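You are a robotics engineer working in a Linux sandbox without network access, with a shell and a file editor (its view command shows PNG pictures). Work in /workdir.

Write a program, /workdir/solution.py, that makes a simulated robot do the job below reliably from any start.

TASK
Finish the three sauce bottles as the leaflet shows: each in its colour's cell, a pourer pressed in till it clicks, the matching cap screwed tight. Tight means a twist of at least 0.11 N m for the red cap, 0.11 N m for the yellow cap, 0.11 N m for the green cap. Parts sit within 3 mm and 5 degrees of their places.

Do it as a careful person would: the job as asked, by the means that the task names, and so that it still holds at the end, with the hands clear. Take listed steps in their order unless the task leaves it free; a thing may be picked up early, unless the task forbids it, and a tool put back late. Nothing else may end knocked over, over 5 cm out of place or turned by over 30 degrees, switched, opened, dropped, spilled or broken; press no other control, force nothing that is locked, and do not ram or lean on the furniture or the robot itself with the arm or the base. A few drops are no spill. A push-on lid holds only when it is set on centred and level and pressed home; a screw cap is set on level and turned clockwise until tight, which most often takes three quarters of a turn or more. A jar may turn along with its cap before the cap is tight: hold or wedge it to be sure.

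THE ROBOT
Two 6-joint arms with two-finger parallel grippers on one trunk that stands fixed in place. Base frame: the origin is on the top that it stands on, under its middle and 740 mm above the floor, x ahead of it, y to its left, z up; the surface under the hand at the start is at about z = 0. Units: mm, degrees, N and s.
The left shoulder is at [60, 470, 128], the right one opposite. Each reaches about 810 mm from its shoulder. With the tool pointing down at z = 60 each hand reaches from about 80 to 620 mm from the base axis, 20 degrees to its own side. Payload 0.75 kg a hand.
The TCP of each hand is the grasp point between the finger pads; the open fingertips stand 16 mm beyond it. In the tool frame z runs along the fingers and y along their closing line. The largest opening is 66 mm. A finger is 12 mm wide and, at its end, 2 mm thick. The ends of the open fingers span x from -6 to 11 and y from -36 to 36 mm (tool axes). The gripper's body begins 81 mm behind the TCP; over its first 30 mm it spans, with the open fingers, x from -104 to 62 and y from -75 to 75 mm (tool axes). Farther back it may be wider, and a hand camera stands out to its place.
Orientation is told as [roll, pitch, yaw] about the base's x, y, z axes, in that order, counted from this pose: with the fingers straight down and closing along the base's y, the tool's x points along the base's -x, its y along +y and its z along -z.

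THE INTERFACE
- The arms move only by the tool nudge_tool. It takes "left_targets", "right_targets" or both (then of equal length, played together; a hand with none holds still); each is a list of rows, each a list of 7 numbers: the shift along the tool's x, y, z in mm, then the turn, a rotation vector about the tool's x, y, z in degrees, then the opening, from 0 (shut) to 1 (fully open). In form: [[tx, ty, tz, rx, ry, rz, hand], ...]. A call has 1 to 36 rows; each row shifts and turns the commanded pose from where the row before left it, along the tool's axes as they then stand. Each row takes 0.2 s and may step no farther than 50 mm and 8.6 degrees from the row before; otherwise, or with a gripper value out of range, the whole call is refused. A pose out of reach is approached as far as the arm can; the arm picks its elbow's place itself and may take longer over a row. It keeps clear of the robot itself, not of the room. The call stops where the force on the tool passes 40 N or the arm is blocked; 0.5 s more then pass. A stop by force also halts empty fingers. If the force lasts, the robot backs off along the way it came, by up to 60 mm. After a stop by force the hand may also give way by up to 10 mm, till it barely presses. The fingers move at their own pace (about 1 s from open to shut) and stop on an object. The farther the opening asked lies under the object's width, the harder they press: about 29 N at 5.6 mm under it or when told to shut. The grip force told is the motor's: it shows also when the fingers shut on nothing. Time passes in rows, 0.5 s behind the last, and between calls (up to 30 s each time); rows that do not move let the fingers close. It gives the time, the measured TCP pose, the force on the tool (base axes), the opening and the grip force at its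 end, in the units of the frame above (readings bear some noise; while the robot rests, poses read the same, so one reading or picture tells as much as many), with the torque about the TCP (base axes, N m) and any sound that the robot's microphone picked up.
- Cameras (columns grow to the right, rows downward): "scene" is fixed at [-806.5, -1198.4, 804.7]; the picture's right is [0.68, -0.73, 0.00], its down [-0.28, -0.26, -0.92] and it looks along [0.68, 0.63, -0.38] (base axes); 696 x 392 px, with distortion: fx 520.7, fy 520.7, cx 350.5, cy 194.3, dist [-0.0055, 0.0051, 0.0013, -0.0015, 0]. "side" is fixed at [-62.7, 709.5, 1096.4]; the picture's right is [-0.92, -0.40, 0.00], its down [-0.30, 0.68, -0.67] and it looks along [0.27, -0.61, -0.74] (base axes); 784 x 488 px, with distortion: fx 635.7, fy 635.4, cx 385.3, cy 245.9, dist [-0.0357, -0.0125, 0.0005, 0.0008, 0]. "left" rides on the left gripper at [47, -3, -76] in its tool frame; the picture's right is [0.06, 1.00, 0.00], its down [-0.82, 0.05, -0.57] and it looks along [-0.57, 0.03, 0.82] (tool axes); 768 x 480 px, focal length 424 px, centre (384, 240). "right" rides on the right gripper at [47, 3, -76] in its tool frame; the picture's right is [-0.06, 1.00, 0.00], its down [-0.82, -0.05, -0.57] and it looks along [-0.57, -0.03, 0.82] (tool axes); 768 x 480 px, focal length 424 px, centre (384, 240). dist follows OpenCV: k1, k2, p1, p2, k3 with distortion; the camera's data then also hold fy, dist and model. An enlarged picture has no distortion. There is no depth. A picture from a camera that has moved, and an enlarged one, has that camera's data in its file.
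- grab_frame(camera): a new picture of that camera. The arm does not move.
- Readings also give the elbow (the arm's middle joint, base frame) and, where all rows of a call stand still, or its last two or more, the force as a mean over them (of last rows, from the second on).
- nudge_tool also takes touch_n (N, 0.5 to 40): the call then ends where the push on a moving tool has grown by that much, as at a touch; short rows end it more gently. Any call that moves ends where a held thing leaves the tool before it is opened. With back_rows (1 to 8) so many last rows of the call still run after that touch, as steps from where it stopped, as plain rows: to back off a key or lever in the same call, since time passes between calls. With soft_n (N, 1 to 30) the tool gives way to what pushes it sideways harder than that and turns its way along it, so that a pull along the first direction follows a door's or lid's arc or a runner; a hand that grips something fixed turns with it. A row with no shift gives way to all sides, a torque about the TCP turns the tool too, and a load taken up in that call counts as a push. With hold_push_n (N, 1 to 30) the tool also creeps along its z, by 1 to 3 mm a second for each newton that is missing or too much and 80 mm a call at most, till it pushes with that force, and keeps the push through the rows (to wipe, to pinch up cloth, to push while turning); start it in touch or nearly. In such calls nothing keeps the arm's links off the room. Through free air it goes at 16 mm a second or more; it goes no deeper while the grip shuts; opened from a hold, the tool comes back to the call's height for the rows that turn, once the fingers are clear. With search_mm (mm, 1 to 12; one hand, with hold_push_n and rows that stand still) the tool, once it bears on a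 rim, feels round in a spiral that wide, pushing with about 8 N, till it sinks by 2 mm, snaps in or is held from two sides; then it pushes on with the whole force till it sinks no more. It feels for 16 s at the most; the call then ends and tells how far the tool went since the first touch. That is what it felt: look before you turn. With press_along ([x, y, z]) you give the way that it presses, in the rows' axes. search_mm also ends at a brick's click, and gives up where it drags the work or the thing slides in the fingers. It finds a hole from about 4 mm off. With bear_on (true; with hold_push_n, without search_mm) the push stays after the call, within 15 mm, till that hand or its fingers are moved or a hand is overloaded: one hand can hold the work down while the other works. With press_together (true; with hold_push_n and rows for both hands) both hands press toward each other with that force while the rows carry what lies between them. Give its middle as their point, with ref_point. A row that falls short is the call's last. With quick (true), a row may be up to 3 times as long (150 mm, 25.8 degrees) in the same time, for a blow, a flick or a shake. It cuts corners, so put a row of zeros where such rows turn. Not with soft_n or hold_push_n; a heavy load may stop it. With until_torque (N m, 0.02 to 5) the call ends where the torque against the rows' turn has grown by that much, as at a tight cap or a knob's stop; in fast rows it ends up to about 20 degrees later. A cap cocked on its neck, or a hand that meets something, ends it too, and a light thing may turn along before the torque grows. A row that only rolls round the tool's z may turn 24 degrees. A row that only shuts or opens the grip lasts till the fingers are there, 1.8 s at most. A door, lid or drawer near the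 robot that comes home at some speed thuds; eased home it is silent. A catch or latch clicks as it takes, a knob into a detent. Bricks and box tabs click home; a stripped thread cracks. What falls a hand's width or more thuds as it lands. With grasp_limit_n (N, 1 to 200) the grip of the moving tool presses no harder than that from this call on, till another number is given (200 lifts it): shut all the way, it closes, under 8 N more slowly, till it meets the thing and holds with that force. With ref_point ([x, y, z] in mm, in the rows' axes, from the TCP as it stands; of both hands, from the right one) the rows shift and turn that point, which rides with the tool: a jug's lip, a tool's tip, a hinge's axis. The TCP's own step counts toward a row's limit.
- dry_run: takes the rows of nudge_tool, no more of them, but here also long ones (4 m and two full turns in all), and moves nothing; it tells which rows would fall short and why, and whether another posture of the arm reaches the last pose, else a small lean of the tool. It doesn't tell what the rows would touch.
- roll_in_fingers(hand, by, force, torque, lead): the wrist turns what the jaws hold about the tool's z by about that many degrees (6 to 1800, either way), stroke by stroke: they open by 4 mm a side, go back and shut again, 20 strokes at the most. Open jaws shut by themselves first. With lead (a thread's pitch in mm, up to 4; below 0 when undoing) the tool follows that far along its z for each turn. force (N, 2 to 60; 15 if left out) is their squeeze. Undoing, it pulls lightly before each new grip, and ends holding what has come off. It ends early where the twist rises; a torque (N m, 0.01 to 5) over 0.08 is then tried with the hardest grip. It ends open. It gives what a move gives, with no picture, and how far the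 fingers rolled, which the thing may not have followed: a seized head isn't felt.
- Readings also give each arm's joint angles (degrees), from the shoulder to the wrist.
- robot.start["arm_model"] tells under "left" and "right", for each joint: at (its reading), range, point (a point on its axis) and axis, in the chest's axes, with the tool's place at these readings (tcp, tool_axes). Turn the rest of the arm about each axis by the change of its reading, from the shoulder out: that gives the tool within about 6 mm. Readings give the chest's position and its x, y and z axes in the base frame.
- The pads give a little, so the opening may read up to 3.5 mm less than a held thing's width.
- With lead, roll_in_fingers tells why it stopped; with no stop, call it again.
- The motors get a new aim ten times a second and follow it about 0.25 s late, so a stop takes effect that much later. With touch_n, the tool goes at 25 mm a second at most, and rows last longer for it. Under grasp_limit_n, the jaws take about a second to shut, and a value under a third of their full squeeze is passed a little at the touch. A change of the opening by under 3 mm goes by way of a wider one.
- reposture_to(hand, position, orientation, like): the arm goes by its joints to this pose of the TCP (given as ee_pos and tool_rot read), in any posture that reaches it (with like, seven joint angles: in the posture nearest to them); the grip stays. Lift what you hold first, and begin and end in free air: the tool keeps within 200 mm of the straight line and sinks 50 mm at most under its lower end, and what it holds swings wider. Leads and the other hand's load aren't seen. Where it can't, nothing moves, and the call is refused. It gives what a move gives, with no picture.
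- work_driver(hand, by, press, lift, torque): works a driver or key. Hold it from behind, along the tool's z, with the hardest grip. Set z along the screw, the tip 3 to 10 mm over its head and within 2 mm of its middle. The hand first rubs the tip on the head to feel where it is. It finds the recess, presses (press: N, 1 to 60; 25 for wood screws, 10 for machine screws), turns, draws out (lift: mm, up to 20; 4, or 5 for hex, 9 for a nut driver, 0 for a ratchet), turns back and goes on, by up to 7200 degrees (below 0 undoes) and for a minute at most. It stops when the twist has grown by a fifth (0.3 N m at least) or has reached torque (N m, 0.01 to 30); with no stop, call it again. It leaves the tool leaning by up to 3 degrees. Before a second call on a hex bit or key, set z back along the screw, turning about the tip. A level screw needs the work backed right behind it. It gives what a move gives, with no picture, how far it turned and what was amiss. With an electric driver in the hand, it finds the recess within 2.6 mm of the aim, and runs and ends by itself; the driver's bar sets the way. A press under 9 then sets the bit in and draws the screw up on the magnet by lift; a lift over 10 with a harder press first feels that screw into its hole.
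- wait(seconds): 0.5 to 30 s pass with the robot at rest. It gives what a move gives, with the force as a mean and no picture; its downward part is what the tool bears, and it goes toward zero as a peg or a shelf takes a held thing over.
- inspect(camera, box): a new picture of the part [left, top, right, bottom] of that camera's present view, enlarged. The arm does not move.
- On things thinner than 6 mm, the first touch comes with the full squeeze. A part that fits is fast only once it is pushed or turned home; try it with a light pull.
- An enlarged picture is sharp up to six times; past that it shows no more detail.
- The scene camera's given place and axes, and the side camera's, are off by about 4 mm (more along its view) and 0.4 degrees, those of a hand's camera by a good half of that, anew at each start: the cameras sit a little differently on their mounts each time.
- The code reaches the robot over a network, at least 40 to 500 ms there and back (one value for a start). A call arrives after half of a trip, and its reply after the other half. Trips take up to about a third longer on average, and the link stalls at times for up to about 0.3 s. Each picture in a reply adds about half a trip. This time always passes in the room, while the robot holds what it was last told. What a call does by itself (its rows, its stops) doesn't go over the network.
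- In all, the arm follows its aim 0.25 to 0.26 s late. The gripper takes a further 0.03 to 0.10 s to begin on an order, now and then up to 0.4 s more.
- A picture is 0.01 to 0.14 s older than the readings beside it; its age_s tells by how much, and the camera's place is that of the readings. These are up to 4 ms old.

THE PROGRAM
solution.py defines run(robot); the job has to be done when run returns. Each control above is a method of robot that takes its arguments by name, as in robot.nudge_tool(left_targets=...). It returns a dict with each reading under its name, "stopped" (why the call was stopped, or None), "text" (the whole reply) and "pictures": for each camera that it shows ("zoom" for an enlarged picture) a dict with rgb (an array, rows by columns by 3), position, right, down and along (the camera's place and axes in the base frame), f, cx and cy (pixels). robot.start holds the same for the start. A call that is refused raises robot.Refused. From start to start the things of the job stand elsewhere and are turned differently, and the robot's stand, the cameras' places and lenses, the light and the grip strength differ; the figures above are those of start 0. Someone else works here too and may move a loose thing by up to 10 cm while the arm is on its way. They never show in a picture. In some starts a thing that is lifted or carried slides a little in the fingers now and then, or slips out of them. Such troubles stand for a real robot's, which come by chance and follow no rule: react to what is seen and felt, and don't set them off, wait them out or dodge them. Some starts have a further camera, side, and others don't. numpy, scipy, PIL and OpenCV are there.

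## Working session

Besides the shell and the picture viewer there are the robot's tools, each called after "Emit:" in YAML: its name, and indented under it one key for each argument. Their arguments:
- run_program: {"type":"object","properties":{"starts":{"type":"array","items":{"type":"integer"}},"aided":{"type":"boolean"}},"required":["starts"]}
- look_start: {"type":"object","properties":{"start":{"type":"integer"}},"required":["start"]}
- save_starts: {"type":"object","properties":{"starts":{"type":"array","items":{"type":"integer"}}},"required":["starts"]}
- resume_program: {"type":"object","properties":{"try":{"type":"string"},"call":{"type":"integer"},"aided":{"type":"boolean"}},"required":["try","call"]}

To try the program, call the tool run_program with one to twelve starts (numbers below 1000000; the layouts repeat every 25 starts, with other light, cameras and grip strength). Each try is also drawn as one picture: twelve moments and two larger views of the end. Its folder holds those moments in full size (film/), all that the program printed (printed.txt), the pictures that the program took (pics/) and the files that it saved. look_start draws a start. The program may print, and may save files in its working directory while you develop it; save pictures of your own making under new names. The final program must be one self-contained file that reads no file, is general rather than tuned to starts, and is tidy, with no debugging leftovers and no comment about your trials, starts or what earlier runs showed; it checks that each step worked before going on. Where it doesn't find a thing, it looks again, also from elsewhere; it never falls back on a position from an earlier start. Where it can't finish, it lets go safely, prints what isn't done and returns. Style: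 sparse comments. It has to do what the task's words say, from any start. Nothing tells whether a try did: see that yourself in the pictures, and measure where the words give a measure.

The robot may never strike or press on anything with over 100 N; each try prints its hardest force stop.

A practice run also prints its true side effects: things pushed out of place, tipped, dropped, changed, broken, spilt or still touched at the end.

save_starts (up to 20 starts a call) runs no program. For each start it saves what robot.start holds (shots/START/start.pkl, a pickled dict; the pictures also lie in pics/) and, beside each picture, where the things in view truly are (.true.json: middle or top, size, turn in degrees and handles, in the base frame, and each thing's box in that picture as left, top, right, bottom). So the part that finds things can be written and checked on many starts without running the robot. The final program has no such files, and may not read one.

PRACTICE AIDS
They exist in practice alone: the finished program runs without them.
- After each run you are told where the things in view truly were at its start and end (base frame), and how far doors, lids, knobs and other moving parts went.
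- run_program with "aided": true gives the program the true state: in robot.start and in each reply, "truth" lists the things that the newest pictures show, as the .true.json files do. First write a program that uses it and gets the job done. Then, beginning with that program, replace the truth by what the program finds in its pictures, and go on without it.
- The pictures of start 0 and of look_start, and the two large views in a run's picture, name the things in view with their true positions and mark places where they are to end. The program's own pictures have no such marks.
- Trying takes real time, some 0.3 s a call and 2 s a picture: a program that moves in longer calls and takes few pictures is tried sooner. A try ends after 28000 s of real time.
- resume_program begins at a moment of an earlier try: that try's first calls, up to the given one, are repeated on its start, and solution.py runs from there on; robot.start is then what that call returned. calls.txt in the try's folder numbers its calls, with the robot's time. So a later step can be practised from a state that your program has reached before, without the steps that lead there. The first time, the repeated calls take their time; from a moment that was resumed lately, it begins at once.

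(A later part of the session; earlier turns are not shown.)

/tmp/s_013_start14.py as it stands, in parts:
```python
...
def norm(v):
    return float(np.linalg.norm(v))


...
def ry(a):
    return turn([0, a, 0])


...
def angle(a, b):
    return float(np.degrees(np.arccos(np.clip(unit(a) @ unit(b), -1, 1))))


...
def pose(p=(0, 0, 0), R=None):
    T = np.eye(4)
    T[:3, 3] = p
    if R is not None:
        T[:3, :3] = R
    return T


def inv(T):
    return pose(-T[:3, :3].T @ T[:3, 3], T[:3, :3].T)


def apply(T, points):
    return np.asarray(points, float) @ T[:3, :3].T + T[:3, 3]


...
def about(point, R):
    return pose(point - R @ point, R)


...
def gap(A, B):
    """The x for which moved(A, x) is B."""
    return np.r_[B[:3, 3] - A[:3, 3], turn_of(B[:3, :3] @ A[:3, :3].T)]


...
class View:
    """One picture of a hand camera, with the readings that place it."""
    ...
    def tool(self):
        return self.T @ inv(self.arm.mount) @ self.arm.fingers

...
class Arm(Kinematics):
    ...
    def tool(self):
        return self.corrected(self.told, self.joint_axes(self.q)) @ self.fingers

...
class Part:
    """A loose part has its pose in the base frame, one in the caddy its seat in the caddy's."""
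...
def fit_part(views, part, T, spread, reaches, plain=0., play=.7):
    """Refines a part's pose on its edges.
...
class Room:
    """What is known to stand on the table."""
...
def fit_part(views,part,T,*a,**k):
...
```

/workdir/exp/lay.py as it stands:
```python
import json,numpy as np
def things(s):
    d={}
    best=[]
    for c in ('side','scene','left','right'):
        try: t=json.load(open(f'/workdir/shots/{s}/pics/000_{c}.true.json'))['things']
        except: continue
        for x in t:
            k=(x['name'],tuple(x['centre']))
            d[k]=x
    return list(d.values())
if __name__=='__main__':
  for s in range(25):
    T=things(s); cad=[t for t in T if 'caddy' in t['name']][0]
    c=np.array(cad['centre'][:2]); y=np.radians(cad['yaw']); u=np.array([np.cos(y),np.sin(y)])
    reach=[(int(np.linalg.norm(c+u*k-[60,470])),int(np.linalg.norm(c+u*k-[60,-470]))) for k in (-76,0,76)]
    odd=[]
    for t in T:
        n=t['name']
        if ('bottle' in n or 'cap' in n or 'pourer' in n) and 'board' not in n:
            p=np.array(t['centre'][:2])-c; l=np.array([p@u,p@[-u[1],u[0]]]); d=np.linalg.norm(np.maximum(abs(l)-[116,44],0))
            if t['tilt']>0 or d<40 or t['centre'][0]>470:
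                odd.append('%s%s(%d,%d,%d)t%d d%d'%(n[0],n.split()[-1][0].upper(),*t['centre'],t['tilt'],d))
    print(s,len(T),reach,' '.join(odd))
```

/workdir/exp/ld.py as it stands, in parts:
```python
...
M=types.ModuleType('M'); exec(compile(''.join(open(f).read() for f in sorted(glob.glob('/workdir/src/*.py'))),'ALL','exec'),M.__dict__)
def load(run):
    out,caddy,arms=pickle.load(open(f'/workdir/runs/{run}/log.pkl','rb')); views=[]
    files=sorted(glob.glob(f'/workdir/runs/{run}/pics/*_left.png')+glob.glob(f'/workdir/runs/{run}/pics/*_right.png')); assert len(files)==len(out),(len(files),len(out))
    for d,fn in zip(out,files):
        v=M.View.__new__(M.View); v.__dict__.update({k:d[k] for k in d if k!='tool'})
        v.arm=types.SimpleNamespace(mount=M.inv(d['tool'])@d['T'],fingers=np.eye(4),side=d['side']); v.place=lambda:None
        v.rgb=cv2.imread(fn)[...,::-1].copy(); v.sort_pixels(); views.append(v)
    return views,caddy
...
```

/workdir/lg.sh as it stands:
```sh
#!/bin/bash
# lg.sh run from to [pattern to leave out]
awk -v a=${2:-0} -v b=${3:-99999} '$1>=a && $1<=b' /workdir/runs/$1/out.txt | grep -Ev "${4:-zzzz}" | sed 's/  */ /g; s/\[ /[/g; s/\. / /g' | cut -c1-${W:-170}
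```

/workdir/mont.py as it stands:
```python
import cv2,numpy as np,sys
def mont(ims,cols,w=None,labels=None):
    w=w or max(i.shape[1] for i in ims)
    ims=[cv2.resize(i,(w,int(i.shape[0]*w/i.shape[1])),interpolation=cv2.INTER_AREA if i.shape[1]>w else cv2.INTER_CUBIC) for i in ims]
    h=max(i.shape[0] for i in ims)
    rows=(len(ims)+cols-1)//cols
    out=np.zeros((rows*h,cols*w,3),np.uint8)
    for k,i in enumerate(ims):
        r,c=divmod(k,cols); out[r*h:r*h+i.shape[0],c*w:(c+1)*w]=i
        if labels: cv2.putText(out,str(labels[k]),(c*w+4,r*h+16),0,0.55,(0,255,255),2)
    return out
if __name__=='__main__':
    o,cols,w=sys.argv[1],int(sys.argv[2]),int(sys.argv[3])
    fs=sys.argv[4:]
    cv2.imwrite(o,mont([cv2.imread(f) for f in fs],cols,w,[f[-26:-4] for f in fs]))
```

```bash
cd /workdir; cat > exp/hf.py <<'E'
from ld import *
import itertools
def data(runs):
    for run in runs:
        for d in pickle.load(open('/tmp/held_%s.pkl'%run,'rb')):
            v=M.View.__new__(M.View); v.__dict__.update(T=d['T'],f=d['f'],centre=d['centre'],opening=d['opening'],labels=d['labels'],n=d['n'])
            v.rgb=cv2.imdecode(d['jpg'],1); v.arm=types.SimpleNamespace(mount=M.inv(d['tool'])@d['T'],fingers=np.eye(4))
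            room=M.Room(); room.caddy=d['caddy']; part=M.Part(room,getattr(M,d['shape'].upper()),d['cell'])
            yield run,d,v,part
RUNS=['013_start%d'%s for s in (9,4,14,1)]
if __name__=='__main__':
    for run,d,v,part in data(RUNS):
        T=v.tool@d['after']; c=M.apply(T,part.shape.middle)
        tr=[t for t in d['truth'] if part.shape.name in t['name'] and 'board' not in t['name']]
        t=min(tr,key=lambda t:M.norm(np.array(t['centre'])-c),default=None)
        if t: print(run,d['n'],d['shape'],d['cell'],'step',M.gap(d['hold'],d['after']).round(1),'err',(v.tool[:3,:3].T@(np.array(t['centre'])-c)).round(1),'tilt %.1f'%M.angle(T[:3,2],M.UP),t['tilt'])
E
OMP_NUM_THREADS=1 python3 exp/hf.py | sed 's/  */ /g; s/\[ /[/g; s/\. / /g' | awk 'NR%2==0' | cut -c5-110
```

```text
start9 73 bottle 1 step [0.2 0.1 -1.3 -0.2 -0.1 -0 ] err [-1.8 4.3 1 ] tilt 0.8 1
start9 77 bottle 1 step [-0.1 -0.3 -0 0.2 -0.1 0.1] err [4.4 3.3 0.4] tilt 0.7 0
start9 109 bottle 2 step [-0.4 0.3 0.1 -0.1 -0.1 0.1] err [-3.4 -0.5 -1.6] tilt 89.5 90
start9 129 bottle 2 step [-1.1 0.1 -1.9 0.1 -0.5 0 ] err [-1.4 3.9 0.7] tilt 0.4 1
start9 132 bottle 2 step [0.1 0.2 0 -0.1 0 -0.1] err [3.6 2.6 0.6] tilt 2.7 3
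start9 141 bottle 2 step [-0 -0.1 -0 0.1 -0.1 0 ] err [3.4 3.1 0.5] tilt 0.3 0
start9 167 bottle 3 step [0.1 0.1 0.7 0.1 0.3 -0.2] err [-3.4 2.6 -5 ] tilt 0.2 5
start9 188 bottle 3 step [-0.1 0.1 -0 -0.1 -0.1 -0.1] err [0.1 4.3 1.4] tilt 0.6 0
start9 192 bottle 3 step [0 -0.1 0 0.1 0 0.2] err [4 2.8 -0.8] tilt 0.3 1
start9 250 pourer 2 step [0.5 -0 -0.6 -0 1.8 0 ] err [-5.2 -0.1 2.1] tilt 2.1 0
start9 253 pourer 2 step [1 0 0.6 0 -0.8 -0 ] err [-5.9 -1.2 3.7] tilt 0.4 2
start9 259 pourer 2 step [-0.2 -0 0.3 -0 0.3 -0 ] err [-5.5 -2.5 3.4] tilt 0.2 2
start9 285 pourer 3 step [0 0 -0 0 0 0.] err [-5.1 -0.3 2.6] tilt 3.9 1
start9 289 pourer 3 step [-0.2 0.3 0.2 -0 -0.3 0 ] err [-5.1 -1.6 2.2] tilt 0.5 4
start9 338 pourer 1 step [1.3 0.2 0 -0 -0.4 0 ] err [-0.8 4.8 1.3] tilt 0.4 0
start9 341 pourer 1 step [1.4 -0.1 0.7 -0 -0.1 0 ] err [0 4.3 3.1] tilt 1.2 0
start9 350 pourer 1 step [-0.1 0.1 0.1 -0 -0.6 0 ] err [0.1 4.7 2.4] tilt 0.7 2
start9 377 cap 2 step [0.1 0 -0.1 -0.1 0.1 0 ] err [-4.6 1.9 1.5] tilt 1.0 0
start9 381 cap 2 step [0.1 -0 -0 0.1 -0 -0 ] err [3.2 -0.2 2.4] tilt 0.6 1
start9 426 cap 3 step [0.1 -0.1 -0.2 0.3 0.4 -0 ] err [-1.3 -4.3 2.6] tilt 0.6 0
start9 429 cap 3 step [-0.1 -0 -0 0 -0.4 -0 ] err [4.4 -0.5 2.4] tilt 0.7 1
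start9 435 cap 3 step [0.1 0 -0.1 -0 -0 -0 ] err [3.8 -0.8 2 ] tilt 0.7 1
start9 478 cap 1 step [-0 -0 0 0.2 -0.2 -0 ] err [-3.6 -3.7 1 ] tilt 0.7 1
start9 500 cap 1 step [0 0 -0.1 -0.1 -0.1 -0 ] err [2.6 3.9 1.1] tilt 0.2 0
start9 504 cap 1 step [0 -0 -0.1 0.1 -0.1 0 ] err [-5.4 -3.9 4.1] tilt 6.6 1
start9 527 cap 1 step [0.1 0 0.1 -0.1 -0.2 -0 ] err [2.2 3.7 1.6] tilt 0.0 0
start9 530 cap 1 step [-0 0 -0.1 0 -0.1 0 ] err [-3.1 -3.5 1.6] tilt 0.4 0
start9 537 cap 1 step [0 -0.1 -0 0.1 -0.2 0 ] err [-4.2 -3.6 2.9] tilt 1.9 1
start4 74 bottle 1 step [0.4 0 -1.7 0.1 -0.1 0.1] err [0.3 3.4 0.4] tilt 0.6 1
start4 78 bottle 1 step [-0.9 0.5 -0.2 -0.3 -0.7 -0.4] err [2.4 3.3 0.2] tilt 0.3 1
start4 105 bottle 3 step [-1.9 -0.2 -1.4 0.2 -1 0.2] err [0.4 1.6 0.1] tilt 1.0 0
start4 108 bottle 3 step [1 0.2 0.2 -0.1 0.7 -0.2] err [1 3.5 0.9] tilt 1.7 2
start4 114 bottle 3 step [0.2 0.1 0 -0.1 0.1 -0.1] err [0.7 3.8 0.7] tilt 0.3 1
start4 139 bottle 2 step [-0 -0 -0 0 -0 0.1] err [1.9 0.7 0.4] tilt 0.3 0
start4 143 bottle 2 step [-0.1 0 -0.1 -0 -0.1 -0.1] err [-2.9 0.3 0.9] tilt 0.7 1
start4 174 pourer 1 step [-0.4 0 -3.4 0 0.7 -0 ] err [-0.3 4.9 2.8] tilt 1.0 0
start4 177 pourer 1 step [0 -0.1 -0 0 0 -0 ] err [-0.5 4.4 3.5] tilt 2.5 4
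start4 184 pourer 1 step [0 -0 0 0 0 -0.] err [-1 4.4 3.1] tilt 0.3 2
start4 225 pourer 2 step [0.2 -0 -0.5 0 -0.1 -0 ] err [-1.8 5.4 1.6] tilt 0.2 1
start4 229 pourer 2 step [-0.1 0 0 0 -0.3 -0 ] err [-0.1 3.3 2.1] tilt 0.5 0
start4 259 pourer 3 step [0 0 -0.7 -0 2.1 0 ] err [-5.4 -0.4 1.9] tilt 2.6 5
start4 262 pourer 3 step [-0.6 -0.2 2.4 0 4.2 -0 ] err [-2.6 -2.9 -0.2] tilt 4.9 2
start4 269 pourer 3 step [0.1 0.1 -0.1 0 0.1 -0 ] err [-3.8 -3.1 3.3] tilt 0.2 0
start4 294 cap 2 step [0 -0 -0.1 0.1 -0.1 0 ] err [-4 -4.1 2.2] tilt 0.4 0
start4 298 cap 2 step [0 -0.1 0 0.2 -0.2 0 ] err [3.4 0.4 2.3] tilt 0.3 0
start4 350 cap 3 step [-0.8 -0.1 -0.6 0.2 0.1 0 ] err [-4.6 -4.2 1.4] tilt 0.6 0
start4 353 cap 3 step [0.1 -0.1 -0.2 0.1 0.1 -0 ] err [3.6 1.2 2.1] tilt 1.0 1
start4 359 cap 3 step [0.1 0 -0.1 -0 -0 0 ] err [2.8 1.4 1.7] tilt 0.5 0
start4 416 cap 1 step [0 -0 -0.1 -0 -0.1 0 ] err [-7.4 0.9 2.1] tilt 0.2 0
start4 420 cap 1 step [-0 0 -0.1 0.1 -0.2 -0 ] err [-1.6 -4 1.4] tilt 0.3 0
start14 69 bottle 3 step [-0.7 0.5 -0.6 -0.3 -0.3 0.3] err [4.1 0.8 -0.5] tilt 0.3 0
start14 72 bottle 3 step [-0.3 0.1 0.1 -0 -0.3 -0.1] err [2.3 -2.5 -0.4] tilt 0.8 1
start14 78 bottle 3 step [-0 0 0 -0 0 -0.] err [1.6 -3 -1 ] tilt 0.2 1
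start14 103 bottle 1 step [0.3 0.1 -0.1 -0 0.2 0 ] err [1.8 -3.1 2.3] tilt 48.2 49
start14 107 bottle 1 step [0.5 -0 -0.1 0 0.3 0 ] err [3.2 -3 0.3] tilt 0.6 1
start14 136 bottle 2 step [-0.4 0.4 -0.5 0 0.5 -0.3] err [2.1 -3.6 -0.6] tilt 89.2 90
start14 156 bottle 2 step [-0.4 0 -0.7 0.1 -0.4 0.3] err [3.1 3 0.5] tilt 0.3 0
start14 159 bottle 2 step [0.1 -0.1 0 0.1 0 -0 ] err [2.1 -2.7 0.5] tilt 1.5 2
start14 167 bottle 2 step [0 0.1 -0 -0 -0 -0.1] err [2.2 -3.3 0.6] tilt 0.5 1
start14 194 pourer 1 step [0.5 0 -0.5 0 1.2 -0 ] err [-0.9 -4.3 1 ] tilt 3.4 1
start14 198 pourer 1 step [-0.6 0.2 0.4 0.1 -0.5 -0 ] err [2.9 -1.7 -0.2] tilt 1.4 1
start14 229 pourer 2 step [0.6 0.1 -0.2 -0 1.3 -0 ] err [0.7 -3.2 1.2] tilt 1.2 0
start14 232 pourer 2 step [0 0 0 0 0 0.] err [1.8 -1.3 2.1] tilt 1.3 1
start14 240 pourer 2 step [0.2 0 -0.2 -0 0.7 -0 ] err [2.8 -1.4 2 ] tilt 0.6 3
start14 266 pourer 3 step [0 0 -0 -0 -0 0.] err [0.5 3.4 4.1] tilt 0.6 0
start14 271 pourer 3 step [0 -0 -0.1 -0 -0 0 ] err [-4.4 1.1 2.4] tilt 0.1 1
start14 302 cap 3 step [0.2 -0.1 -0 0.2 0.1 0 ] err [-1.2 3.7 1.2] tilt 0.6 1
start14 305 cap 3 step [-0.1 0 -0.2 0.1 0 -0 ] err [-1.9 -3.3 1 ] tilt 0.6 1
start14 312 cap 3 step [-0 -0 -0 0 -0.1 0 ] err [-1.6 -3.7 1.9] tilt 0.6 0
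start14 390 cap 2 step [0.1 0 -0.1 0 0.1 -0 ] err [-0.6 4.2 0.5] tilt 0.8 2
start14 411 cap 2 step [0 0 -0.1 -0 -0.1 -0 ] err [1.8 -2.5 1 ] tilt 0.1 0
start14 415 cap 2 step [0.1 -0.1 -0.1 0 -0.2 -0 ] err [-3.4 4.1 2.1] tilt 0.4 0
start14 461 cap 1 step [1 -0.2 0.3 -0 0 0 ] err [2.3 3.1 1.5] tilt 0.5 0
start14 482 cap 1 step [-0.7 0.1 -1 -0.1 0.7 0 ] err [2 -1.9 0.7] tilt 0.8 0
start14 485 cap 1 step [0.5 -0 -3.1 0 -6 -0 ] err [-4.9 3.4 4.5] tilt 5.5 0
start14 494 cap 1 step [0 0 -0.1 -0 -0.1 -0 ] err [-5 3.2 4.8] tilt 5.6 0
start1 73 bottle 3 step [-0.2 -0 -0.1 -0 -0.2 0.2] err [11.9 -1.5 0.3] tilt 0.0 0
start1 77 bottle 3 step [0.7 -0.1 4.5 0.1 0.7 -0.3] err [5.7 -8.6 0.2] tilt 0.6 1
start1 104 bottle 1 step [-0.6 -0.1 -0.2 0.4 -0.4 0.1] err [11.8 4.8 -1 ] tilt 1.0 1
start1 107 bottle 1 step [0.1 0.3 -1 -0.4 -0.2 0.1] err [7.4 -9.3 -1 ] tilt 2.0 2
start1 113 bottle 1 step [0 0.2 -0 -0.1 0 0 ] err [7.1 -8.7 0.6] tilt 0.3 0
start1 138 bottle 2 step [-0 -0 -0 0 -0 0.1] err [10.7 -1.5 0.5] tilt 0.3 1
start1 142 bottle 2 step [-0.1 0 0 -0.1 -0.1 0.2] err [10.8 5.7 0.1] tilt 0.1 0
start1 205 pourer 3 step [0.6 0.1 -0.5 0 1 0 ] err [9 -0.8 1.2] tilt 1.3 0
start1 208 pourer 3 step [-0 -0.1 0.1 0 -0.2 0 ] err [7.2 -4.9 2.1] tilt 0.4 2
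start1 215 pourer 3 step [0.1 -0 -0.1 0 0.2 0 ] err [7.1 -4.4 1.8] tilt 0.2 2
start1 242 pourer 2 step [0.2 -0.3 0.2 0 0.1 0 ] err [-5.6 -8.5 4 ] tilt 70.3 69
start1 246 pourer 2 step [-0 0.1 0.1 -0 0 -0 ] err [0.4 -10.6 5.6] tilt 0.6 1
start1 258 pourer 2 step [-1.8 -0.1 2.3 0 0.1 0 ] err [-1.4 -10.9 5.6] tilt 0.2 1
start1 287 pourer 1 step [0.7 0.1 -0.3 0 1.4 0 ] err [-5.7 8.5 0.8] tilt 1.6 0
start1 310 pourer 1 step [0.6 0.1 0 -0 0.4 0 ] err [4.4 -2.8 1 ] tilt 0.7 0
start1 313 pourer 1 step [0.2 0 -0.2 -0 0.4 -0 ] err [9.8 -0.5 1.9] tilt 1.1 2
start1 325 pourer 1 step [0.2 0 -0.2 0 0.3 -0 ] err [9.6 -0.7 1.7] tilt 0.1 2
start1 353 cap 2 step [0 -0.1 -0.1 -0 0.1 0 ] err [-4.7 4.2 1.2] tilt 0.5 0
start1 378 cap 2 step [-0 0 0 -0.1 -0.1 -0 ] err [4.2 -3.9 1.3] tilt 0.3 0
start1 382 cap 2 step [-0.1 0 -0 -0.1 -0.2 -0 ] err [-9.8 7.1 1.9] tilt 0.5 1
start1 433 cap 1 step [-0.7 -0.1 -0.4 -0 -0.1 -0 ] err [-7.2 5.5 1.5] tilt 0.0 0
start1 456 cap 1 step [0.2 0.1 -0.4 -0.1 0.6 0 ] err [4 -3.9 1 ] tilt 0.8 0
start1 459 cap 1 step [-0 0 -0 0.1 -0.1 0 ] err [-10.7 7 1 ] tilt 1.2 1
start1 465 cap 1 step [-0 -0 -0.1 -0 -0 0 ] err [-9.7 6.1 1.3] tilt 0.5 0
start1 520 cap 3 step [0.2 -0.1 -0.2 0 0.2 0 ] err [2.5 -2.5 -2 ] tilt 89.7 88
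start1 545 cap 3 step [-0 0.1 -0.1 0 -0 0 ] err [-1 -6.5 1.6] tilt 7.2 7
start1 567 cap 3 step [-0 0 -0 -0 -0.3 -0 ] err [4.2 -3.3 0.8] tilt 0.7 0
start1 571 cap 3 step [-0.1 -0 0 -0 -0.3 0 ] err [-7.8 8.2 2.8] tilt 1.6 3
```

```bash
cd /workdir; cat > exp/hf2.py <<'E'
from hf import *
D=[x for x in data(RUNS) if not (x[0].endswith('9') and 502<=x[1]['n']<=512) and not (x[0].endswith('14') and x[1]['n']>=485)]
rng=np.random.default_rng(0)
def track(v,part,hold,small,wide,margin):
    axes=np.kron(np.eye(2),v.tool[:3,:3])
    fits=[M.fit_part([v],part,v.tool@hold,axes*s,r,.5) for s,r in ((small,(2,1.5,1,1)),(wide,(8,6,4,3,2,1,1)))]
    kept,slid=[f['share'] if f else 0 for f in fits]
    return M.inv(v.tool)@fits[int(slid>kept+margin)]['T'] if max(kept,slid)>.3 else hold
S=(.8,.4,.6,.4,1.2,.6)
variants={'old':(S,(3,.4,6,.4,10,.6),.12),'b':(S,(1.5,.4,2,.4,2.5,.6),.12),'c':(S,(1,.4,1.2,.4,1.5,.6),.08),'d':((.5,.3,.4,.3,.6,.4),(1,.4,1.2,.4,1.5,.6),.08)}
slides=[(0,0,0),(0,3,0),(0,6,0),(0,0,6),(0,0,-6),(0,4,10),(3,0,0)]
for shape in('bottle','pourer','cap'):
    sub=[x for x in D if x[1]['shape']==shape][::2]
    for name,var in variants.items():
        out=[]
        for dx,dz,pitch in slides:
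            e=[]
            for run,d,v,part in sub:
                h=d['after']; start=M.inv(M.pose([dx,0,dz])@M.about(np.array([3,0,8.]),M.ry(pitch)))@h
                g=M.gap(h,track(v,part,start,*var)); e.append(abs(g[[0,2,4]]))
            e=np.array(e); out.append('%.1f/%.1f/%.1f(%d)'%(*np.percentile(e,85,axis=0),(e[:,0]>2).sum()))
        print(shape,len(sub),name,' '.join(out),flush=True)
E
OMP_NUM_THREADS=1 python3 exp/hf2.py
```

```text
bottle 33 old 0.0/0.1/0.1(0) 0.4/1.5/0.2(1) 0.5/6.0/0.7(0) 8.7/1.2/6.0(17) 0.8/0.5/0.7(3) 11.9/5.2/11.0(27) 5.0/0.9/1.9(8)
bottle 33 b 0.0/0.1/0.1(0) 0.4/1.5/0.2(1) 0.8/5.7/0.8(0) 8.4/1.2/6.0(18) 1.3/0.6/1.2(5) 11.9/5.2/11.0(27) 5.0/0.9/1.9(8)
bottle 33 c 0.0/0.1/0.1(0) 0.4/1.2/0.2(3) 0.9/5.7/0.8(3) 8.7/1.3/6.0(18) 0.7/0.3/0.6(3) 12.1/5.3/11.3(29) 5.0/0.8/1.9(8)
bottle 33 d 0.1/0.1/0.1(0) 0.4/1.4/0.2(2) 0.8/5.9/0.4(4) 8.7/1.2/6.0(16) 0.4/0.7/0.3(3) 13.6/5.3/11.8(29) 4.3/0.8/1.2(8)
pourer 32 old 0.2/0.3/0.5(0) 1.0/2.3/1.2(0) 0.9/5.5/1.7(0) 1.2/1.1/5.9(0) 1.2/1.1/5.9(1) 1.3/4.1/10.2(2) 3.9/1.1/1.2(7)
pourer 32 b 0.2/0.3/0.5(0) 0.9/2.3/1.1(0) 1.8/5.4/1.3(2) 1.3/1.1/5.9(0) 1.2/0.8/5.9(0) 1.5/4.1/10.2(3) 2.1/0.7/1.0(5)
pourer 32 c 0.2/0.3/0.5(0) 0.9/2.4/0.9(0) 1.8/6.0/1.1(2) 1.3/0.7/5.9(0) 1.2/0.4/5.9(0) 1.3/4.1/10.2(3) 3.0/0.8/0.8(6)
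pourer 32 d 0.1/0.1/0.1(0) 1.0/2.6/0.5(0) 1.7/6.0/1.2(2) 1.5/1.3/6.0(0) 1.5/0.5/5.9(0) 1.5/4.2/10.1(4) 1.7/1.0/0.8(5)
cap 37 old 0.0/0.1/0.2(0) 0.5/1.7/2.4(0) 0.6/3.1/6.1(0) 0.1/1.4/3.7(0) 0.2/1.2/4.3(0) 0.8/4.5/8.5(0) 0.2/0.6/1.0(0)
cap 37 b 0.0/0.1/0.2(0) 0.5/1.7/2.4(0) 0.4/2.0/3.5(0) 0.1/1.4/3.6(0) 0.2/1.2/4.3(0) 0.8/4.5/8.5(0) 0.2/0.6/1.0(0)
cap 37 c 0.0/0.1/0.2(0) 0.5/1.7/2.4(0) 0.5/1.9/2.9(0) 0.1/1.4/3.6(0) 0.2/1.2/4.3(0) 0.8/4.5/8.5(0) 0.2/0.6/1.0(0)
cap 37 d 0.0/0.0/0.1(0) 0.3/1.0/1.7(0) 0.5/1.9/2.9(0) 0.3/2.0/4.2(0) 0.1/1.6/4.6(0) 0.7/4.5/9.0(0) 0.4/0.6/0.7(0)
```

```bash
cd /workdir; cat > exp/hf3.py <<'E'
from hf import *
import sys
for run in sys.argv[1:] or RUNS:
    last=None; line=''
    for _,d,v,part in data([run]):
        T=v.tool@d['after']; c=M.apply(T,part.shape.middle)
        tr=[t for t in d['truth'] if part.shape.name in t['name'] and 'board' not in t['name']]
        t=min(tr,key=lambda t:M.norm(np.array(t['centre'])-c),default=None)
        if not t: continue
        if last is None or not np.allclose(last,d['hold']):
            print(line); line='%s %d %s:'%(run[4:],d['n'],d['shape']); h0=d['hold']
        last=d['after']; T0=v.tool@h0
        line+=' %.0f/%.0f|%.0f'%(t['centre'][2]-M.apply(T0,part.shape.middle)[2],c[2]-M.apply(T0,part.shape.middle)[2],t['tilt']-M.angle(T0[:3,2],M.UP))
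    print(line)
E
OMP_NUM_THREADS=1 python3 exp/hf3.py
```

```text
start9 72 bottle: 1/0|0 0/1|0 1/1|0 1/1|-1 1/1|-0
start9 109 bottle: -0/-0|0 -1/-0|0
start9 129 bottle: 1/2|0 1/2|0 1/2|-0 2/2|-0 1/2|-0
start9 165 bottle: -1/-1|0 -0/-1|-0
start9 187 bottle: 0/1|-0 0/1|-0 1/1|-0 2/1|0 2/1|-1
start9 250 pourer: -1/1|-0 -2/1|-0 -3/0|-0 -3/0|-0 -3/0|-0
start9 284 pourer: 0/3|1 -0/3|1 -0/2|-0 0/2|0 -0/2|-0
start9 338 pourer: -1/-0|-0 -1/-0|-0 -4/-1|-1 -5/-2|0 -4/-2|0
start9 376 cap: -1/0|-0 -1/1|-0 -2/0|1 -2/0|0 -1/0|1
start9 426 cap: -2/0|-0 -3/0|-0 -2/0|0 -2/0|0 -2/0|1
start9 476 cap: -1/0|-0 -1/0|0
start9 499 cap: -0/0|-0 -0/1|-0 -1/3|-0 -1/4|1 -0/4|0
start9 527 cap: -2/-0|-0 -2/-0|-0 -2/0|-0 -4/-1|2 -4/-1|1

start4 73 bottle: 2/0|0 2/2|0 2/2|-0 2/2|0 1/2|-0
start4 105 bottle: 1/1|-0 1/1|-0 0/1|-0 1/1|0 1/1|0
start4 138 bottle: 1/1|-0 1/1|-0 0/1|-1 0/1|0 0/1|-1
start4 174 pourer: 1/3|-0 1/3|-0 0/4|1 1/4|1 0/4|1
start4 224 pourer: -0/1|1 -0/1|1 -1/1|0 -1/1|-0 -1/1|0
start4 259 pourer: -1/1|4 -1/1|4 -1/-1|-0 -1/2|0 -1/2|-4
start4 293 cap: -2/0|-0 -2/0|-0 -1/1|-1 -2/1|-1 -1/1|-0
start4 350 cap: -1/1|-1 -1/1|-1 -1/1|0 -0/1|-0 -1/1|-0
start4 415 cap: -2/0|-0 -2/0|-0 -1/0|0 -1/0|-0 -2/1|-0

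start14 69 bottle: 0/1|-0 0/1|-0 1/1|-0 1/1|-0 1/1|0
start14 102 bottle: 0/0|1 -0/0|1 -1/-0|0 -1/-0|0 -1/-0|1
start14 136 bottle: 0/1|0 -0/-1|-0
start14 156 bottle: 0/1|-0 0/1|-0 0/1|0 -0/1|-0 0/1|0
start14 193 pourer: 1/1|0 0/1|0 1/1|-0 1/1|-1 0/1|0
start14 229 pourer: -1/0|-0 -1/0|-0 -2/0|0 -1/0|-0 -2/1|0
start14 265 pourer: -0/4|-0 -0/4|-0 1/4|-0 0/4|0 -1/4|0
start14 302 cap: -1/0|1 -1/0|1 -1/0|0 -1/0|-0 -2/0|-0
start14 388 cap: 0/1|-1 1/1|0
start14 410 cap: -2/-0|-0 -1/-0|-0 -2/-0|-0 -2/0|-0 -1/0|-0
start14 461 cap: -2/-0|-0 -2/-0|-1
start14 482 cap: 0/1|-0 0/1|-0 -0/4|-0 0/4|-0 -0/4|-0

start1 72 bottle: 1/1|-0 1/1|-0 1/1|-0 -4/-4|1 -3/-4|-1
start1 104 bottle: 2/0|-0 1/1|-0 3/2|0 2/2|-0 1/2|-0
start1 137 bottle: 1/1|0 0/1|0 -0/1|-0 1/1|-0 0/1|-0
start1 205 pourer: -1/0|-0 -1/1|-0 -2/1|0 -2/1|-0 -1/1|1
start1 241 pourer: -1/-2|-2 -0/-2|-2 -0/4|-1 -1/4|0 -1/9|1 0/6|-1 0/6|-1
start1 287 pourer: -0/0|-0 -4/-0|0
start1 310 pourer: -1/-0|-0 -1/0|-0 -2/0|1 -2/0|0 -1/1|1
start1 351 cap: -1/0|-0 -1/0|-0
start1 377 cap: -1/-0|-0 -2/-0|-0 -1/-0|-0 -2/-0|1 -2/-0|-0
start1 433 cap: -1/0|-0 -1/0|0
start1 456 cap: -1/0|-0 -0/0|-0 -0/0|0 -0/1|-0 -1/1|-0
start1 518 cap: -0/-0|-0 1/-0|-1
start1 543 cap: 1/0|-1 -0/0|-0
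start1 566 cap: -1/-0|-0 -1/-0|-0 -4/-1|2 -4/-1|2 -3/-1|2
```

```bash
cd /workdir; ./lg.sh 013_start1 236 272 'caddy'; ls runs/013_start1/z02[3-6]*; python3 mont.py v/a.png 3 512 runs/013_start1/z02[4-6]*_held.jpg
```

```text
 236 543  r 7 [456.4 -252.9 45.1] g 26.9 F [2.8 -0.5 4.6] tz 0.24 q6 -134.4
 237 545  r 7 [455.7 -251.6 43.9] g 26.9 F [-9.5 -2.8 1.6] tz -0.08 q6 -133.9
 237 545 settle 2 [-0.6 -0.1 -1.1 -0.1 0.2 0 ]
 238 547  r 5 [442.1 -241.7 28.3] g 26.9 F [18.5 3.8 -5.4] tz 0.25 q6 -134.9
 239 549  r 3 [441.3 -241.3 28.4] g 12.1 F [18.1 3.7 0.4] tz 0.23 q6 -135.2
 239 549 > lift right
 240 552 truth white pourer [428.0, -236.0, 41.0] 69
 240 552  r 7 [442.6 -241.5 58.9] g 12.1 F [4.7 0.8 -6.4] tz -0.16 q6 -133.0
 241 552 fit held pourer 1 share 0.32 last 0.38 [1.7 0.2 0.8 -0 0.3 -0 ]
 241 552 fit held pourer 1 share 0.37 last 0.44 [0.8 0 2.7 -0 -0.3 0 ]
 241 552 hold T[-3 0.2 28.2] z[38 -0 -93.]
 241 552 < lift v241 
 241 552 > enter right T[266.1 121.5 142.6] z[21 32 -93.]
 241 552 > line_up right T[266.1 121.5 142.6] z[21 32 -93.]
 242 552 fit held pourer 1 share 0.35 last 0.41 [0.2 -0.3 0.2 0 0.1 0 ]
 242 552 fit held pourer 1 share 0.37 last 0.44 [-1.1 0 2.2 0 -0.6 -0 ]
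 242 552 hold T[-2.9 -0 28.4] z[38 -0 -93.]
 243 561 truth white pourer [253.0, 99.0, 193.0] 1
 243 561  r 19 [247.4 92.8 209.5] g 12.1 F [-6.9 -20.8 -5.7] tz -0.06 q6 -160.7
 244 561 fit held pourer 1 share 0.31 last 0.37 [-1 -0.1 -0.5 0 -0.2 0 ]
 244 561 fit held pourer 1 share 0.52 last 0.63 [0.6 -0.1 -4.7 0 -0.3 0 ]
 244 561 hold T[-2.3 -0.1 23.6] z[38 0 -92.]
 244 561 top bottle share 1.00 [0.4 -0.7 0 ]
 244 561 < sight_place T[270.6 128.6 115.3] z[0 0 100.] 
 245 567 truth white pourer [286.0, 85.0, 165.0] 1
 245 567  r 3 [280.6 78 182.5] g 12.1 F [8.5 24.7 5.7] tz -0.04 q6 -164.3
 246 567 fit held pourer 1 share 0.39 last 0.46 [-0 0.1 0.1 -0 0 -0 ]
 246 567 fit held pourer 1 share 0.47 last 0.55 [2.2 0.1 -0.6 -0 10.3 0 ]
 246 567 hold T[-2.3 -0 23.7] z[38 -0 -92.]
 246 567 top bottle share 0.79 [0.7 -0.5 0 ]
 246 567 < sight_place T[270.2 128.5 115.5] z[0 0 100.] 
 247 569 truth white pourer [261.0, 133.0, 154.0] 3
 247 569 truth white pourer [392.0, -263.0, 12.0] 0
 247 569  r 3 [255.9 126.3 171.1] g 12.1 F [-7.9 -24.8 -7.3] tz 0.05 q6 -160.4
 248 571 truth white pourer [262.0, 136.0, 130.0] 1
 248 571  r 7 [257.6 129.2 146.6] g 12.1 F [-4.6 -17.4 -3.4] tz -0.01 q6 -160.2
 249 574 truth white pourer [261.0, 136.0, 135.0] 1
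 249 574  r 8 [255.8 129.3 152 ] g 12.1 F [-6.4 -19.6 -3.4] tz 0.04 q6 -160.5
 250 576  r 8 [257.3 126.7 151.6] g 12.1 F [-6.3 -23.5 -4.3] tz -0.02 q6 -160.2
 251 579  r 8 [255.4 128.8 153.3] g 12.1 F [-2.6 -7.3 1.1] tz 0.03 q6 -160.4
 252 582  r 8 [257.5 129.7 149.2] g 12.1 F [-0.2 -1.6 3.4] tz 0.0 q6 -160.3
 253 584  r 8 [256 129.2 147.2] g 12.1 F [-2 -7.3 -0.4] tz -0.03 q6 -160.4
 254 587  r 8 [256.7 128.9 152.5] g 12.1 F [-1.2 -8.4 -1.5] tz 0.06 q6 -160.3
 254 587 settle 7 [-0.1 0.4 1 -0.1 0.1 -0.1]
 255 587 fit held pourer 1 share 0.32 last 0.39 [0.4 0 -0.4 -0 -0.2 0 ]
 255 587 fit held pourer 1 share 0.57 last 0.68 [2 0.3 -3.9 -0 -2.2 -0 ]
 255 587 hold T[-0.2 0.3 19.8] z[42 -0 -91.]
 256 590  r 7 [256.5 126.4 145.6] g 12.1 F [-1.6 -5.5 1.5] tz 0.01 q6 -159.6 >> None heard: snap
 257 593 truth yellow sauce bottle [262.0, 136.0, 71.0] -92.0 1
 257 593  r 8 [256.8 127.8 146.7] g 12.1 F [0.8 1.4 2.8] tz 0.02 q6 -159.5
 257 593 settle 2 [0.5 0.3 -0.2 -0.1 -0 0.1]
 258 593 fit held pourer 1 share 0.47 last 0.56 [-1 -0.1 0.4 0 0.1 0 ]
 258 593 fit held pourer 1 share 0.63 last 0.75 [-1.8 -0.1 2.3 0 0.1 0 ]
 258 593 hold T[-2 0.2 22.1] z[41 -0 -91.]
 259 596  r 8 [257.4 127.2 148.1] g 12.1 F [-0.1 1 2.1] tz 0.05 q6 -159.6
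 260 599 truth yellow sauce bottle [261.0, 136.0, 78.0] -92.0 1
 260 599  r 8 [255.8 128.1 153.6] g 12.1 F [1.1 1.4 4.3] tz 0.02 q6 -159.4
 261 601 truth yellow sauce bottle [262.0, 136.0, 72.0] -92.0 1
 261 601  r 7 [257.3 128.3 147.4] g 12.1 F [-1.7 -9.4 -1.7] tz 0.0 q6 -159.6
 262 604 truth yellow sauce bottle [261.0, 136.0, 75.0] -92.0 1
 262 604  r 8 [256.6 127.9 150.5] g 12.1 F [-3.5 -11.2 -3.9] tz 0.03 q6 -159.7
 262 604 settle 4 [-0.1 -0.2 0.4 0.1 0.1 0 ]
 263 604 fit held pourer 1 share 0.64 last 0.77 [-0.1 -0.1 0.1 0 0 -0 ]
 263 604 fit held pourer 1 share 0.64 last 0.77 [-0.2 -0.1 0.3 0 -0 0 ]
 263 604 hold T[-2.1 0.1 22.2] z[41 -0 -91.]
 263 604 < line_up T[266.1 122.5 136.5] z[23 35 -91.] cpu 8
 264 607 truth yellow sauce bottle [261.0, 137.0, 68.0] -92.0 0
 264 607 truth white pourer [261.0, 137.0, 127.0] 0
 264 607  r 6 [257 130 143.8] g 12.1 F [5.5 18.2 13.1] tz 0.01 q6 -159.6
 264 607 < lower 5.73 
 264 607 < enter T[266.1 122.5 136.5] z[23 35 -91.] cpu 8
 264 607 > fasten right T[266.1 122.5 136.5] z[23 35 -91.]
 264 607 > press right
 264 607 < press True 
 264 607 > let_go right
 265 608  r 2 [256.9 129.8 143.9] g 12.1 F [6.4 23.2 8.5] tz -0.04 q6 -159.6
 266 610  r 2 [256.7 128.8 144.4] g 25.9 F [3.7 16.2 4.8] tz -0.07 q6 -159.6
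 267 612  r 5 [250.3 117.5 165.9] g 25.9 F [4 11 -2.5] tz 0.05 q6 -159.5
 267 612 < fasten True 
 267 612 > check right ypourer[271 128 127.] t0
 268 616  r 17 [273.1 80 214.6] g 66.1 F [5.8 15.1 1.1] tz -0.05 q6 -59.4
 270 621  r 16 [218.7 90.6 204.5] g 66.1 F [4.4 17 2.7] tz 0.01 q6 66.0
 272 624  r 5 [247.2 77.4 216.3] g 66.1 F [-1.7 -3.1 -7.3] tz -0.1 q6 24.9
runs/013_start1/z0233_best.jpg
runs/013_start1/z0235_pourer.jpg
runs/013_start1/z0241_held.jpg
runs/013_start1/z0242_held.jpg
runs/013_start1/z0244_held.jpg
runs/013_start1/z0244_top.jpg
runs/013_start1/z0246_held.jpg
runs/013_start1/z0246_top.jpg
runs/013_start1/z0255_held.jpg
runs/013_start1/z0258_held.jpg
runs/013_start1/z0263_held.jpg
```

View /workdir/v/a.png

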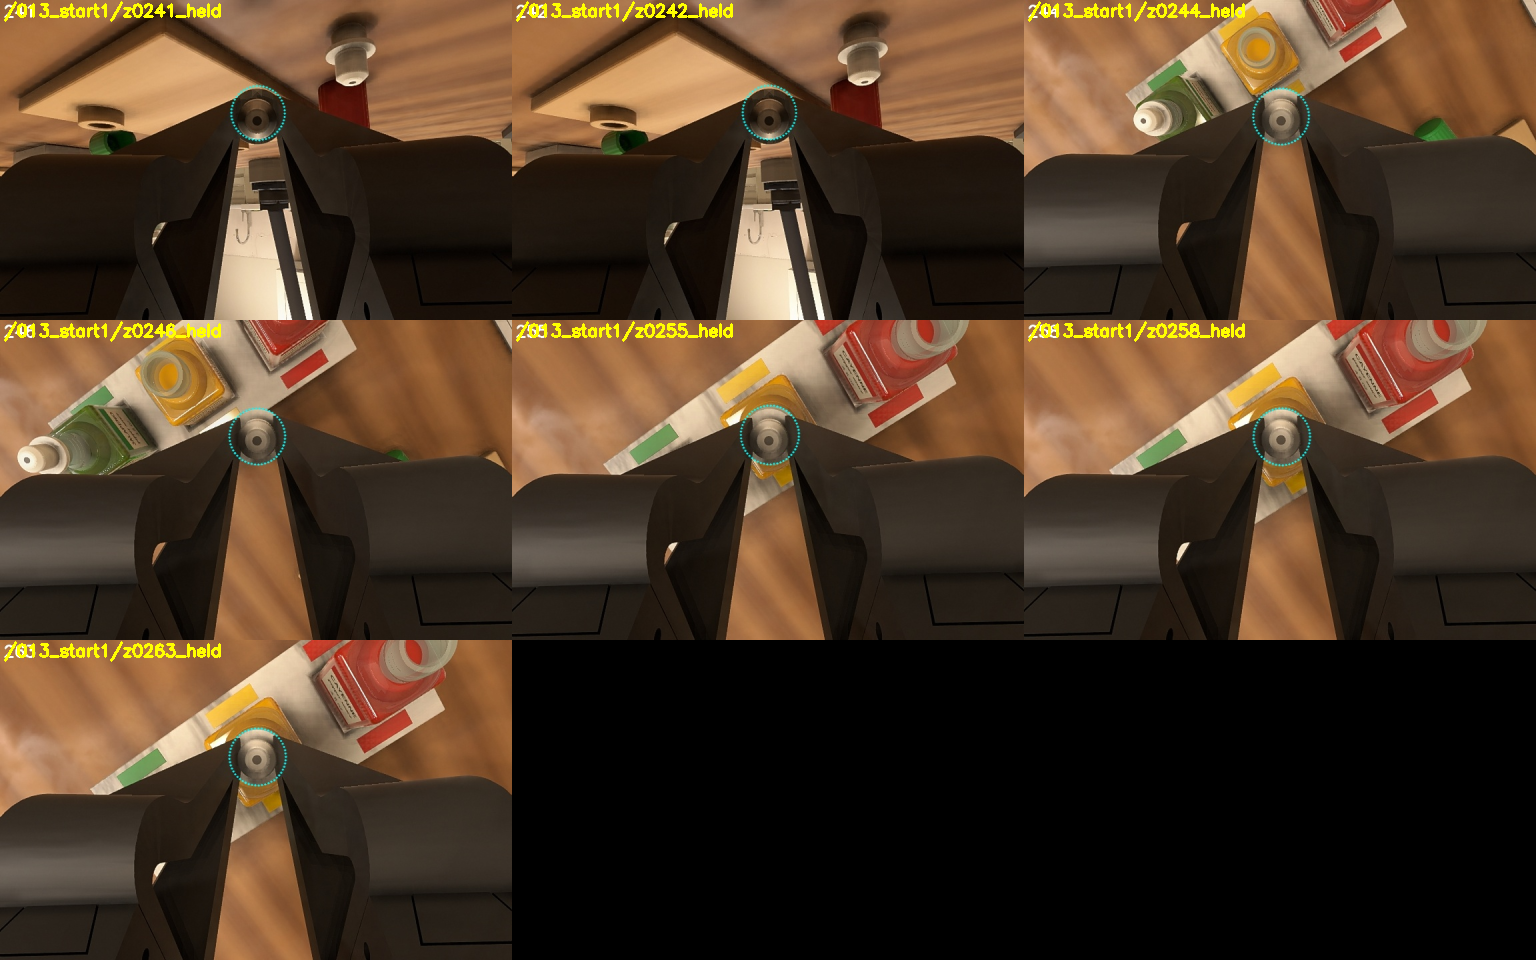

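```bash
cd /workdir; cat exp/pl.py exp/lay.py; python3 - <<'E'
import json,glob
d=json.load(open(glob.glob('/workdir/shots/0/pics/*side.true.json')[0]))
print(json.dumps(d)[:1500])
E
```

```text
from ld import *
import time,sim
rng=np.random.default_rng(int(sys.argv[1]))
def build(s):
    rob=sim.fake(M,s); arms=[M.Arm(k,None,rob.start) for k in('left','right')]
    room=M.Room(); tr=things(s); k=0
    shape=M.block(M.TABLE_LOW,M.TABLE_HIGH,[3.]).shape[:2]
    room.seen=np.ones(shape,bool); room.cloth=np.full(shape,200.)
    for t in tr:
        n=t['name']; c=np.array(t['centre'])
        if 'caddy' in n: room.caddy=M.pose(c*[1,1,0],M.rz(t['yaw']))
        elif 'board' in n: room.boards.append((M.pose(c*[1,1,0],M.rz(t['yaw'])),(t['size'][0]/2,t['size'][1]/2,10)))
        elif 'leaflet' in n: R=M.rz(t['yaw']+90); room.leaflet=M.pose(c*[1,1,0]-R[:,0]*96,R)
        elif any(w in n for w in('bottle','cap','pourer')):
            p=[p for p in room.parts if p.loose is None and p.shape.name in n and (p.colour==M.PALE or M.COLOURS[p.colour] in n)][0]
            R=M.rz(t['yaw'])
            for _ in range(50):
                if t['tilt']>10: R=M.rz(rng.uniform(0,360))@M.ry(t['tilt'])@M.rz(45*(c[2]==28 and p.shape is M.BOTTLE))
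                p.loose=M.pose(c-R@p.shape.middle,R)
                if room.distance(M.apply(p.loose,p.shape.points)+[0,0,10],[p]).min()>-1: break
    return arms,room
for s in ([int(a) for a in sys.argv[2:]] or range(25)):
    arms,room=build(s); stack={c:[] for c in M.COLOURS}; out=[]; t0=time.time()
    for shape in (M.BOTTLE,M.POURER,M.CAP):
        parts=[p for p in room.parts if p.shape is shape]
        for c,p in zip(M.COLOURS,parts):
            if p.loose is None: continue
            seat=M.pose([M.CELL_X[c],0,shape.level]); txt=''
            for step in range(5):
                plan=M.Plan(room,arms,p,room.caddy@seat,stack[c])
                try: arm,hold,G=plan.choose()
                except M.Trouble: txt+='FAIL<<<<(%s)'%plan.direct.min(1); break
                txt+='%s%d/%d'%(arm.side[0],hold.slant,M.angle(G[:3,2],-M.UP))
                cost,H=plan.to_place(arm,hold)
                if cost<np.inf: txt+='=%d'%cost; break
                cost,H=plan.to_table(arm,hold); T=H@hold.T; tilt=M.angle(T[:3,2],M.UP)
                p.loose=T if tilt>45 else M.standing(T); txt+='>(%d,%d)t%d/%d '%(*p.centre[:2],tilt,M.angle(H[:3,2],-M.UP))
            else: txt+='LOOP<<<<'
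            p.seat=seat; stack[c].append(p); out.append('%s%s:%s'%(M.COLOURS[c][0],shape.name[0].upper(),txt))
    print(s,'%.0fs'%(time.time()-t0),' | '.join(out),flush=True)
import json,numpy as np
def things(s):
    d={}
    best=[]
    for c in ('side','scene','left','right'):
        try: t=json.load(open(f'/workdir/shots/{s}/pics/000_{c}.true.json'))['things']
        except: continue
        for x in t:
            k=(x['name'],tuple(x['centre']))
            d[k]=x
    return list(d.values())
if __name__=='__main__':
  for s in range(25):
    T=things(s); cad=[t for t in T if 'caddy' in t['name']][0]
    c=np.array(cad['centre'][:2]); y=np.radians(cad['yaw']); u=np.array([np.cos(y),np.sin(y)])
    reach=[(int(np.linalg.norm(c+u*k-[60,470])),int(np.linalg.norm(c+u*k-[60,-470]))) for k in (-76,0,76)]
    odd=[]
    for t in T:
        n=t['name']
        if ('bottle' in n or 'cap' in n or 'pourer' in n) and 'board' not in n:
            p=np.array(t['centre'][:2])-c; l=np.array([p@u,p@[-u[1],u[0]]]); d=np.linalg.norm(np.maximum(abs(l)-[116,44],0))
            if t['tilt']>0 or d<40 or t['centre'][0]>470:
                odd.append('%s%s(%d,%d,%d)t%d d%d'%(n[0],n.split()[-1][0].upper(),*t['centre'],t['tilt'],d))
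    print(s,len(T),reach,' '.join(odd))
{"time_s": 0.0, "things": [{"name": "marble caddy", "centre": [340.0, 35.0, 23.0], "size": [232.0, 88.0, 46.0], "yaw": -179.0, "tilt": 0, "foot_top_z": [0.0, 46.0], "box": [277, 277, 397, 347]}, {"name": "red sauce bottle", "centre": [374.0, 193.0, 66.0], "size": [42.0, 42.0, 112.0], "yaw": 134.0, "tilt": 0, "foot_top_z": [10.0, 122.0], "box": [268, 336, 298, 384]}, {"name": "yellow sauce bottle", "centre": [513.0, 222.0, 56.0], "size": [42.0, 42.0, 112.0], "yaw": 130.0, "tilt": 0, "foot_top_z": [0.0, 112.0], "box": [199, 326, 230, 373]}, {"name": "green sauce bottle", "centre": [192.0, 73.0, 21.0], "size": [42.0, 42.0, 112.0], "yaw": -118.0, "tilt": 90, "foot_top_z": [0.0, 42.0], "box": [387, 335, 421, 367]}, {"name": "white pourer", "centre": [175.0, -244.0, 12.0], "size": [20.0, 20.0, 24.0], "yaw": -118.0, "tilt": 0, "foot_top_z": [0.0, 24.0], "box": [452, 246, 461, 257]}, {"name": "red cap", "centre": [203.0, -117.0, 18.0], "size": [31.0, 31.0, 35.0], "yaw": 59.0, "tilt": 0, "foot_top_z": [0.0, 35.0], "box": [418, 275, 433, 296]}, {"name": "white pourer", "centre": [452.0, -410.0, 9.0], "size": [20.0, 20.0, 24.0], "yaw": 175.0, "tilt": 109, "foot_top_z": [-4.0, 23.0], "box": [372, 171, 380, 179]}, {"name": "yellow cap", "centre": [380.0, -322.0, 28.0], "size": [31.0, 31.0, 35.0], "yaw": -70.0, "tilt": 0, "foot_top_z": [10.0, 45.0], "box": [384, 190, 395, 209]}, {"name": "white pourer", "centre": [400.0, -39.0, 12.0], "size": [20.0, 20.0, 24.0], "yaw": 168.0, "tilt": 0, "f
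```

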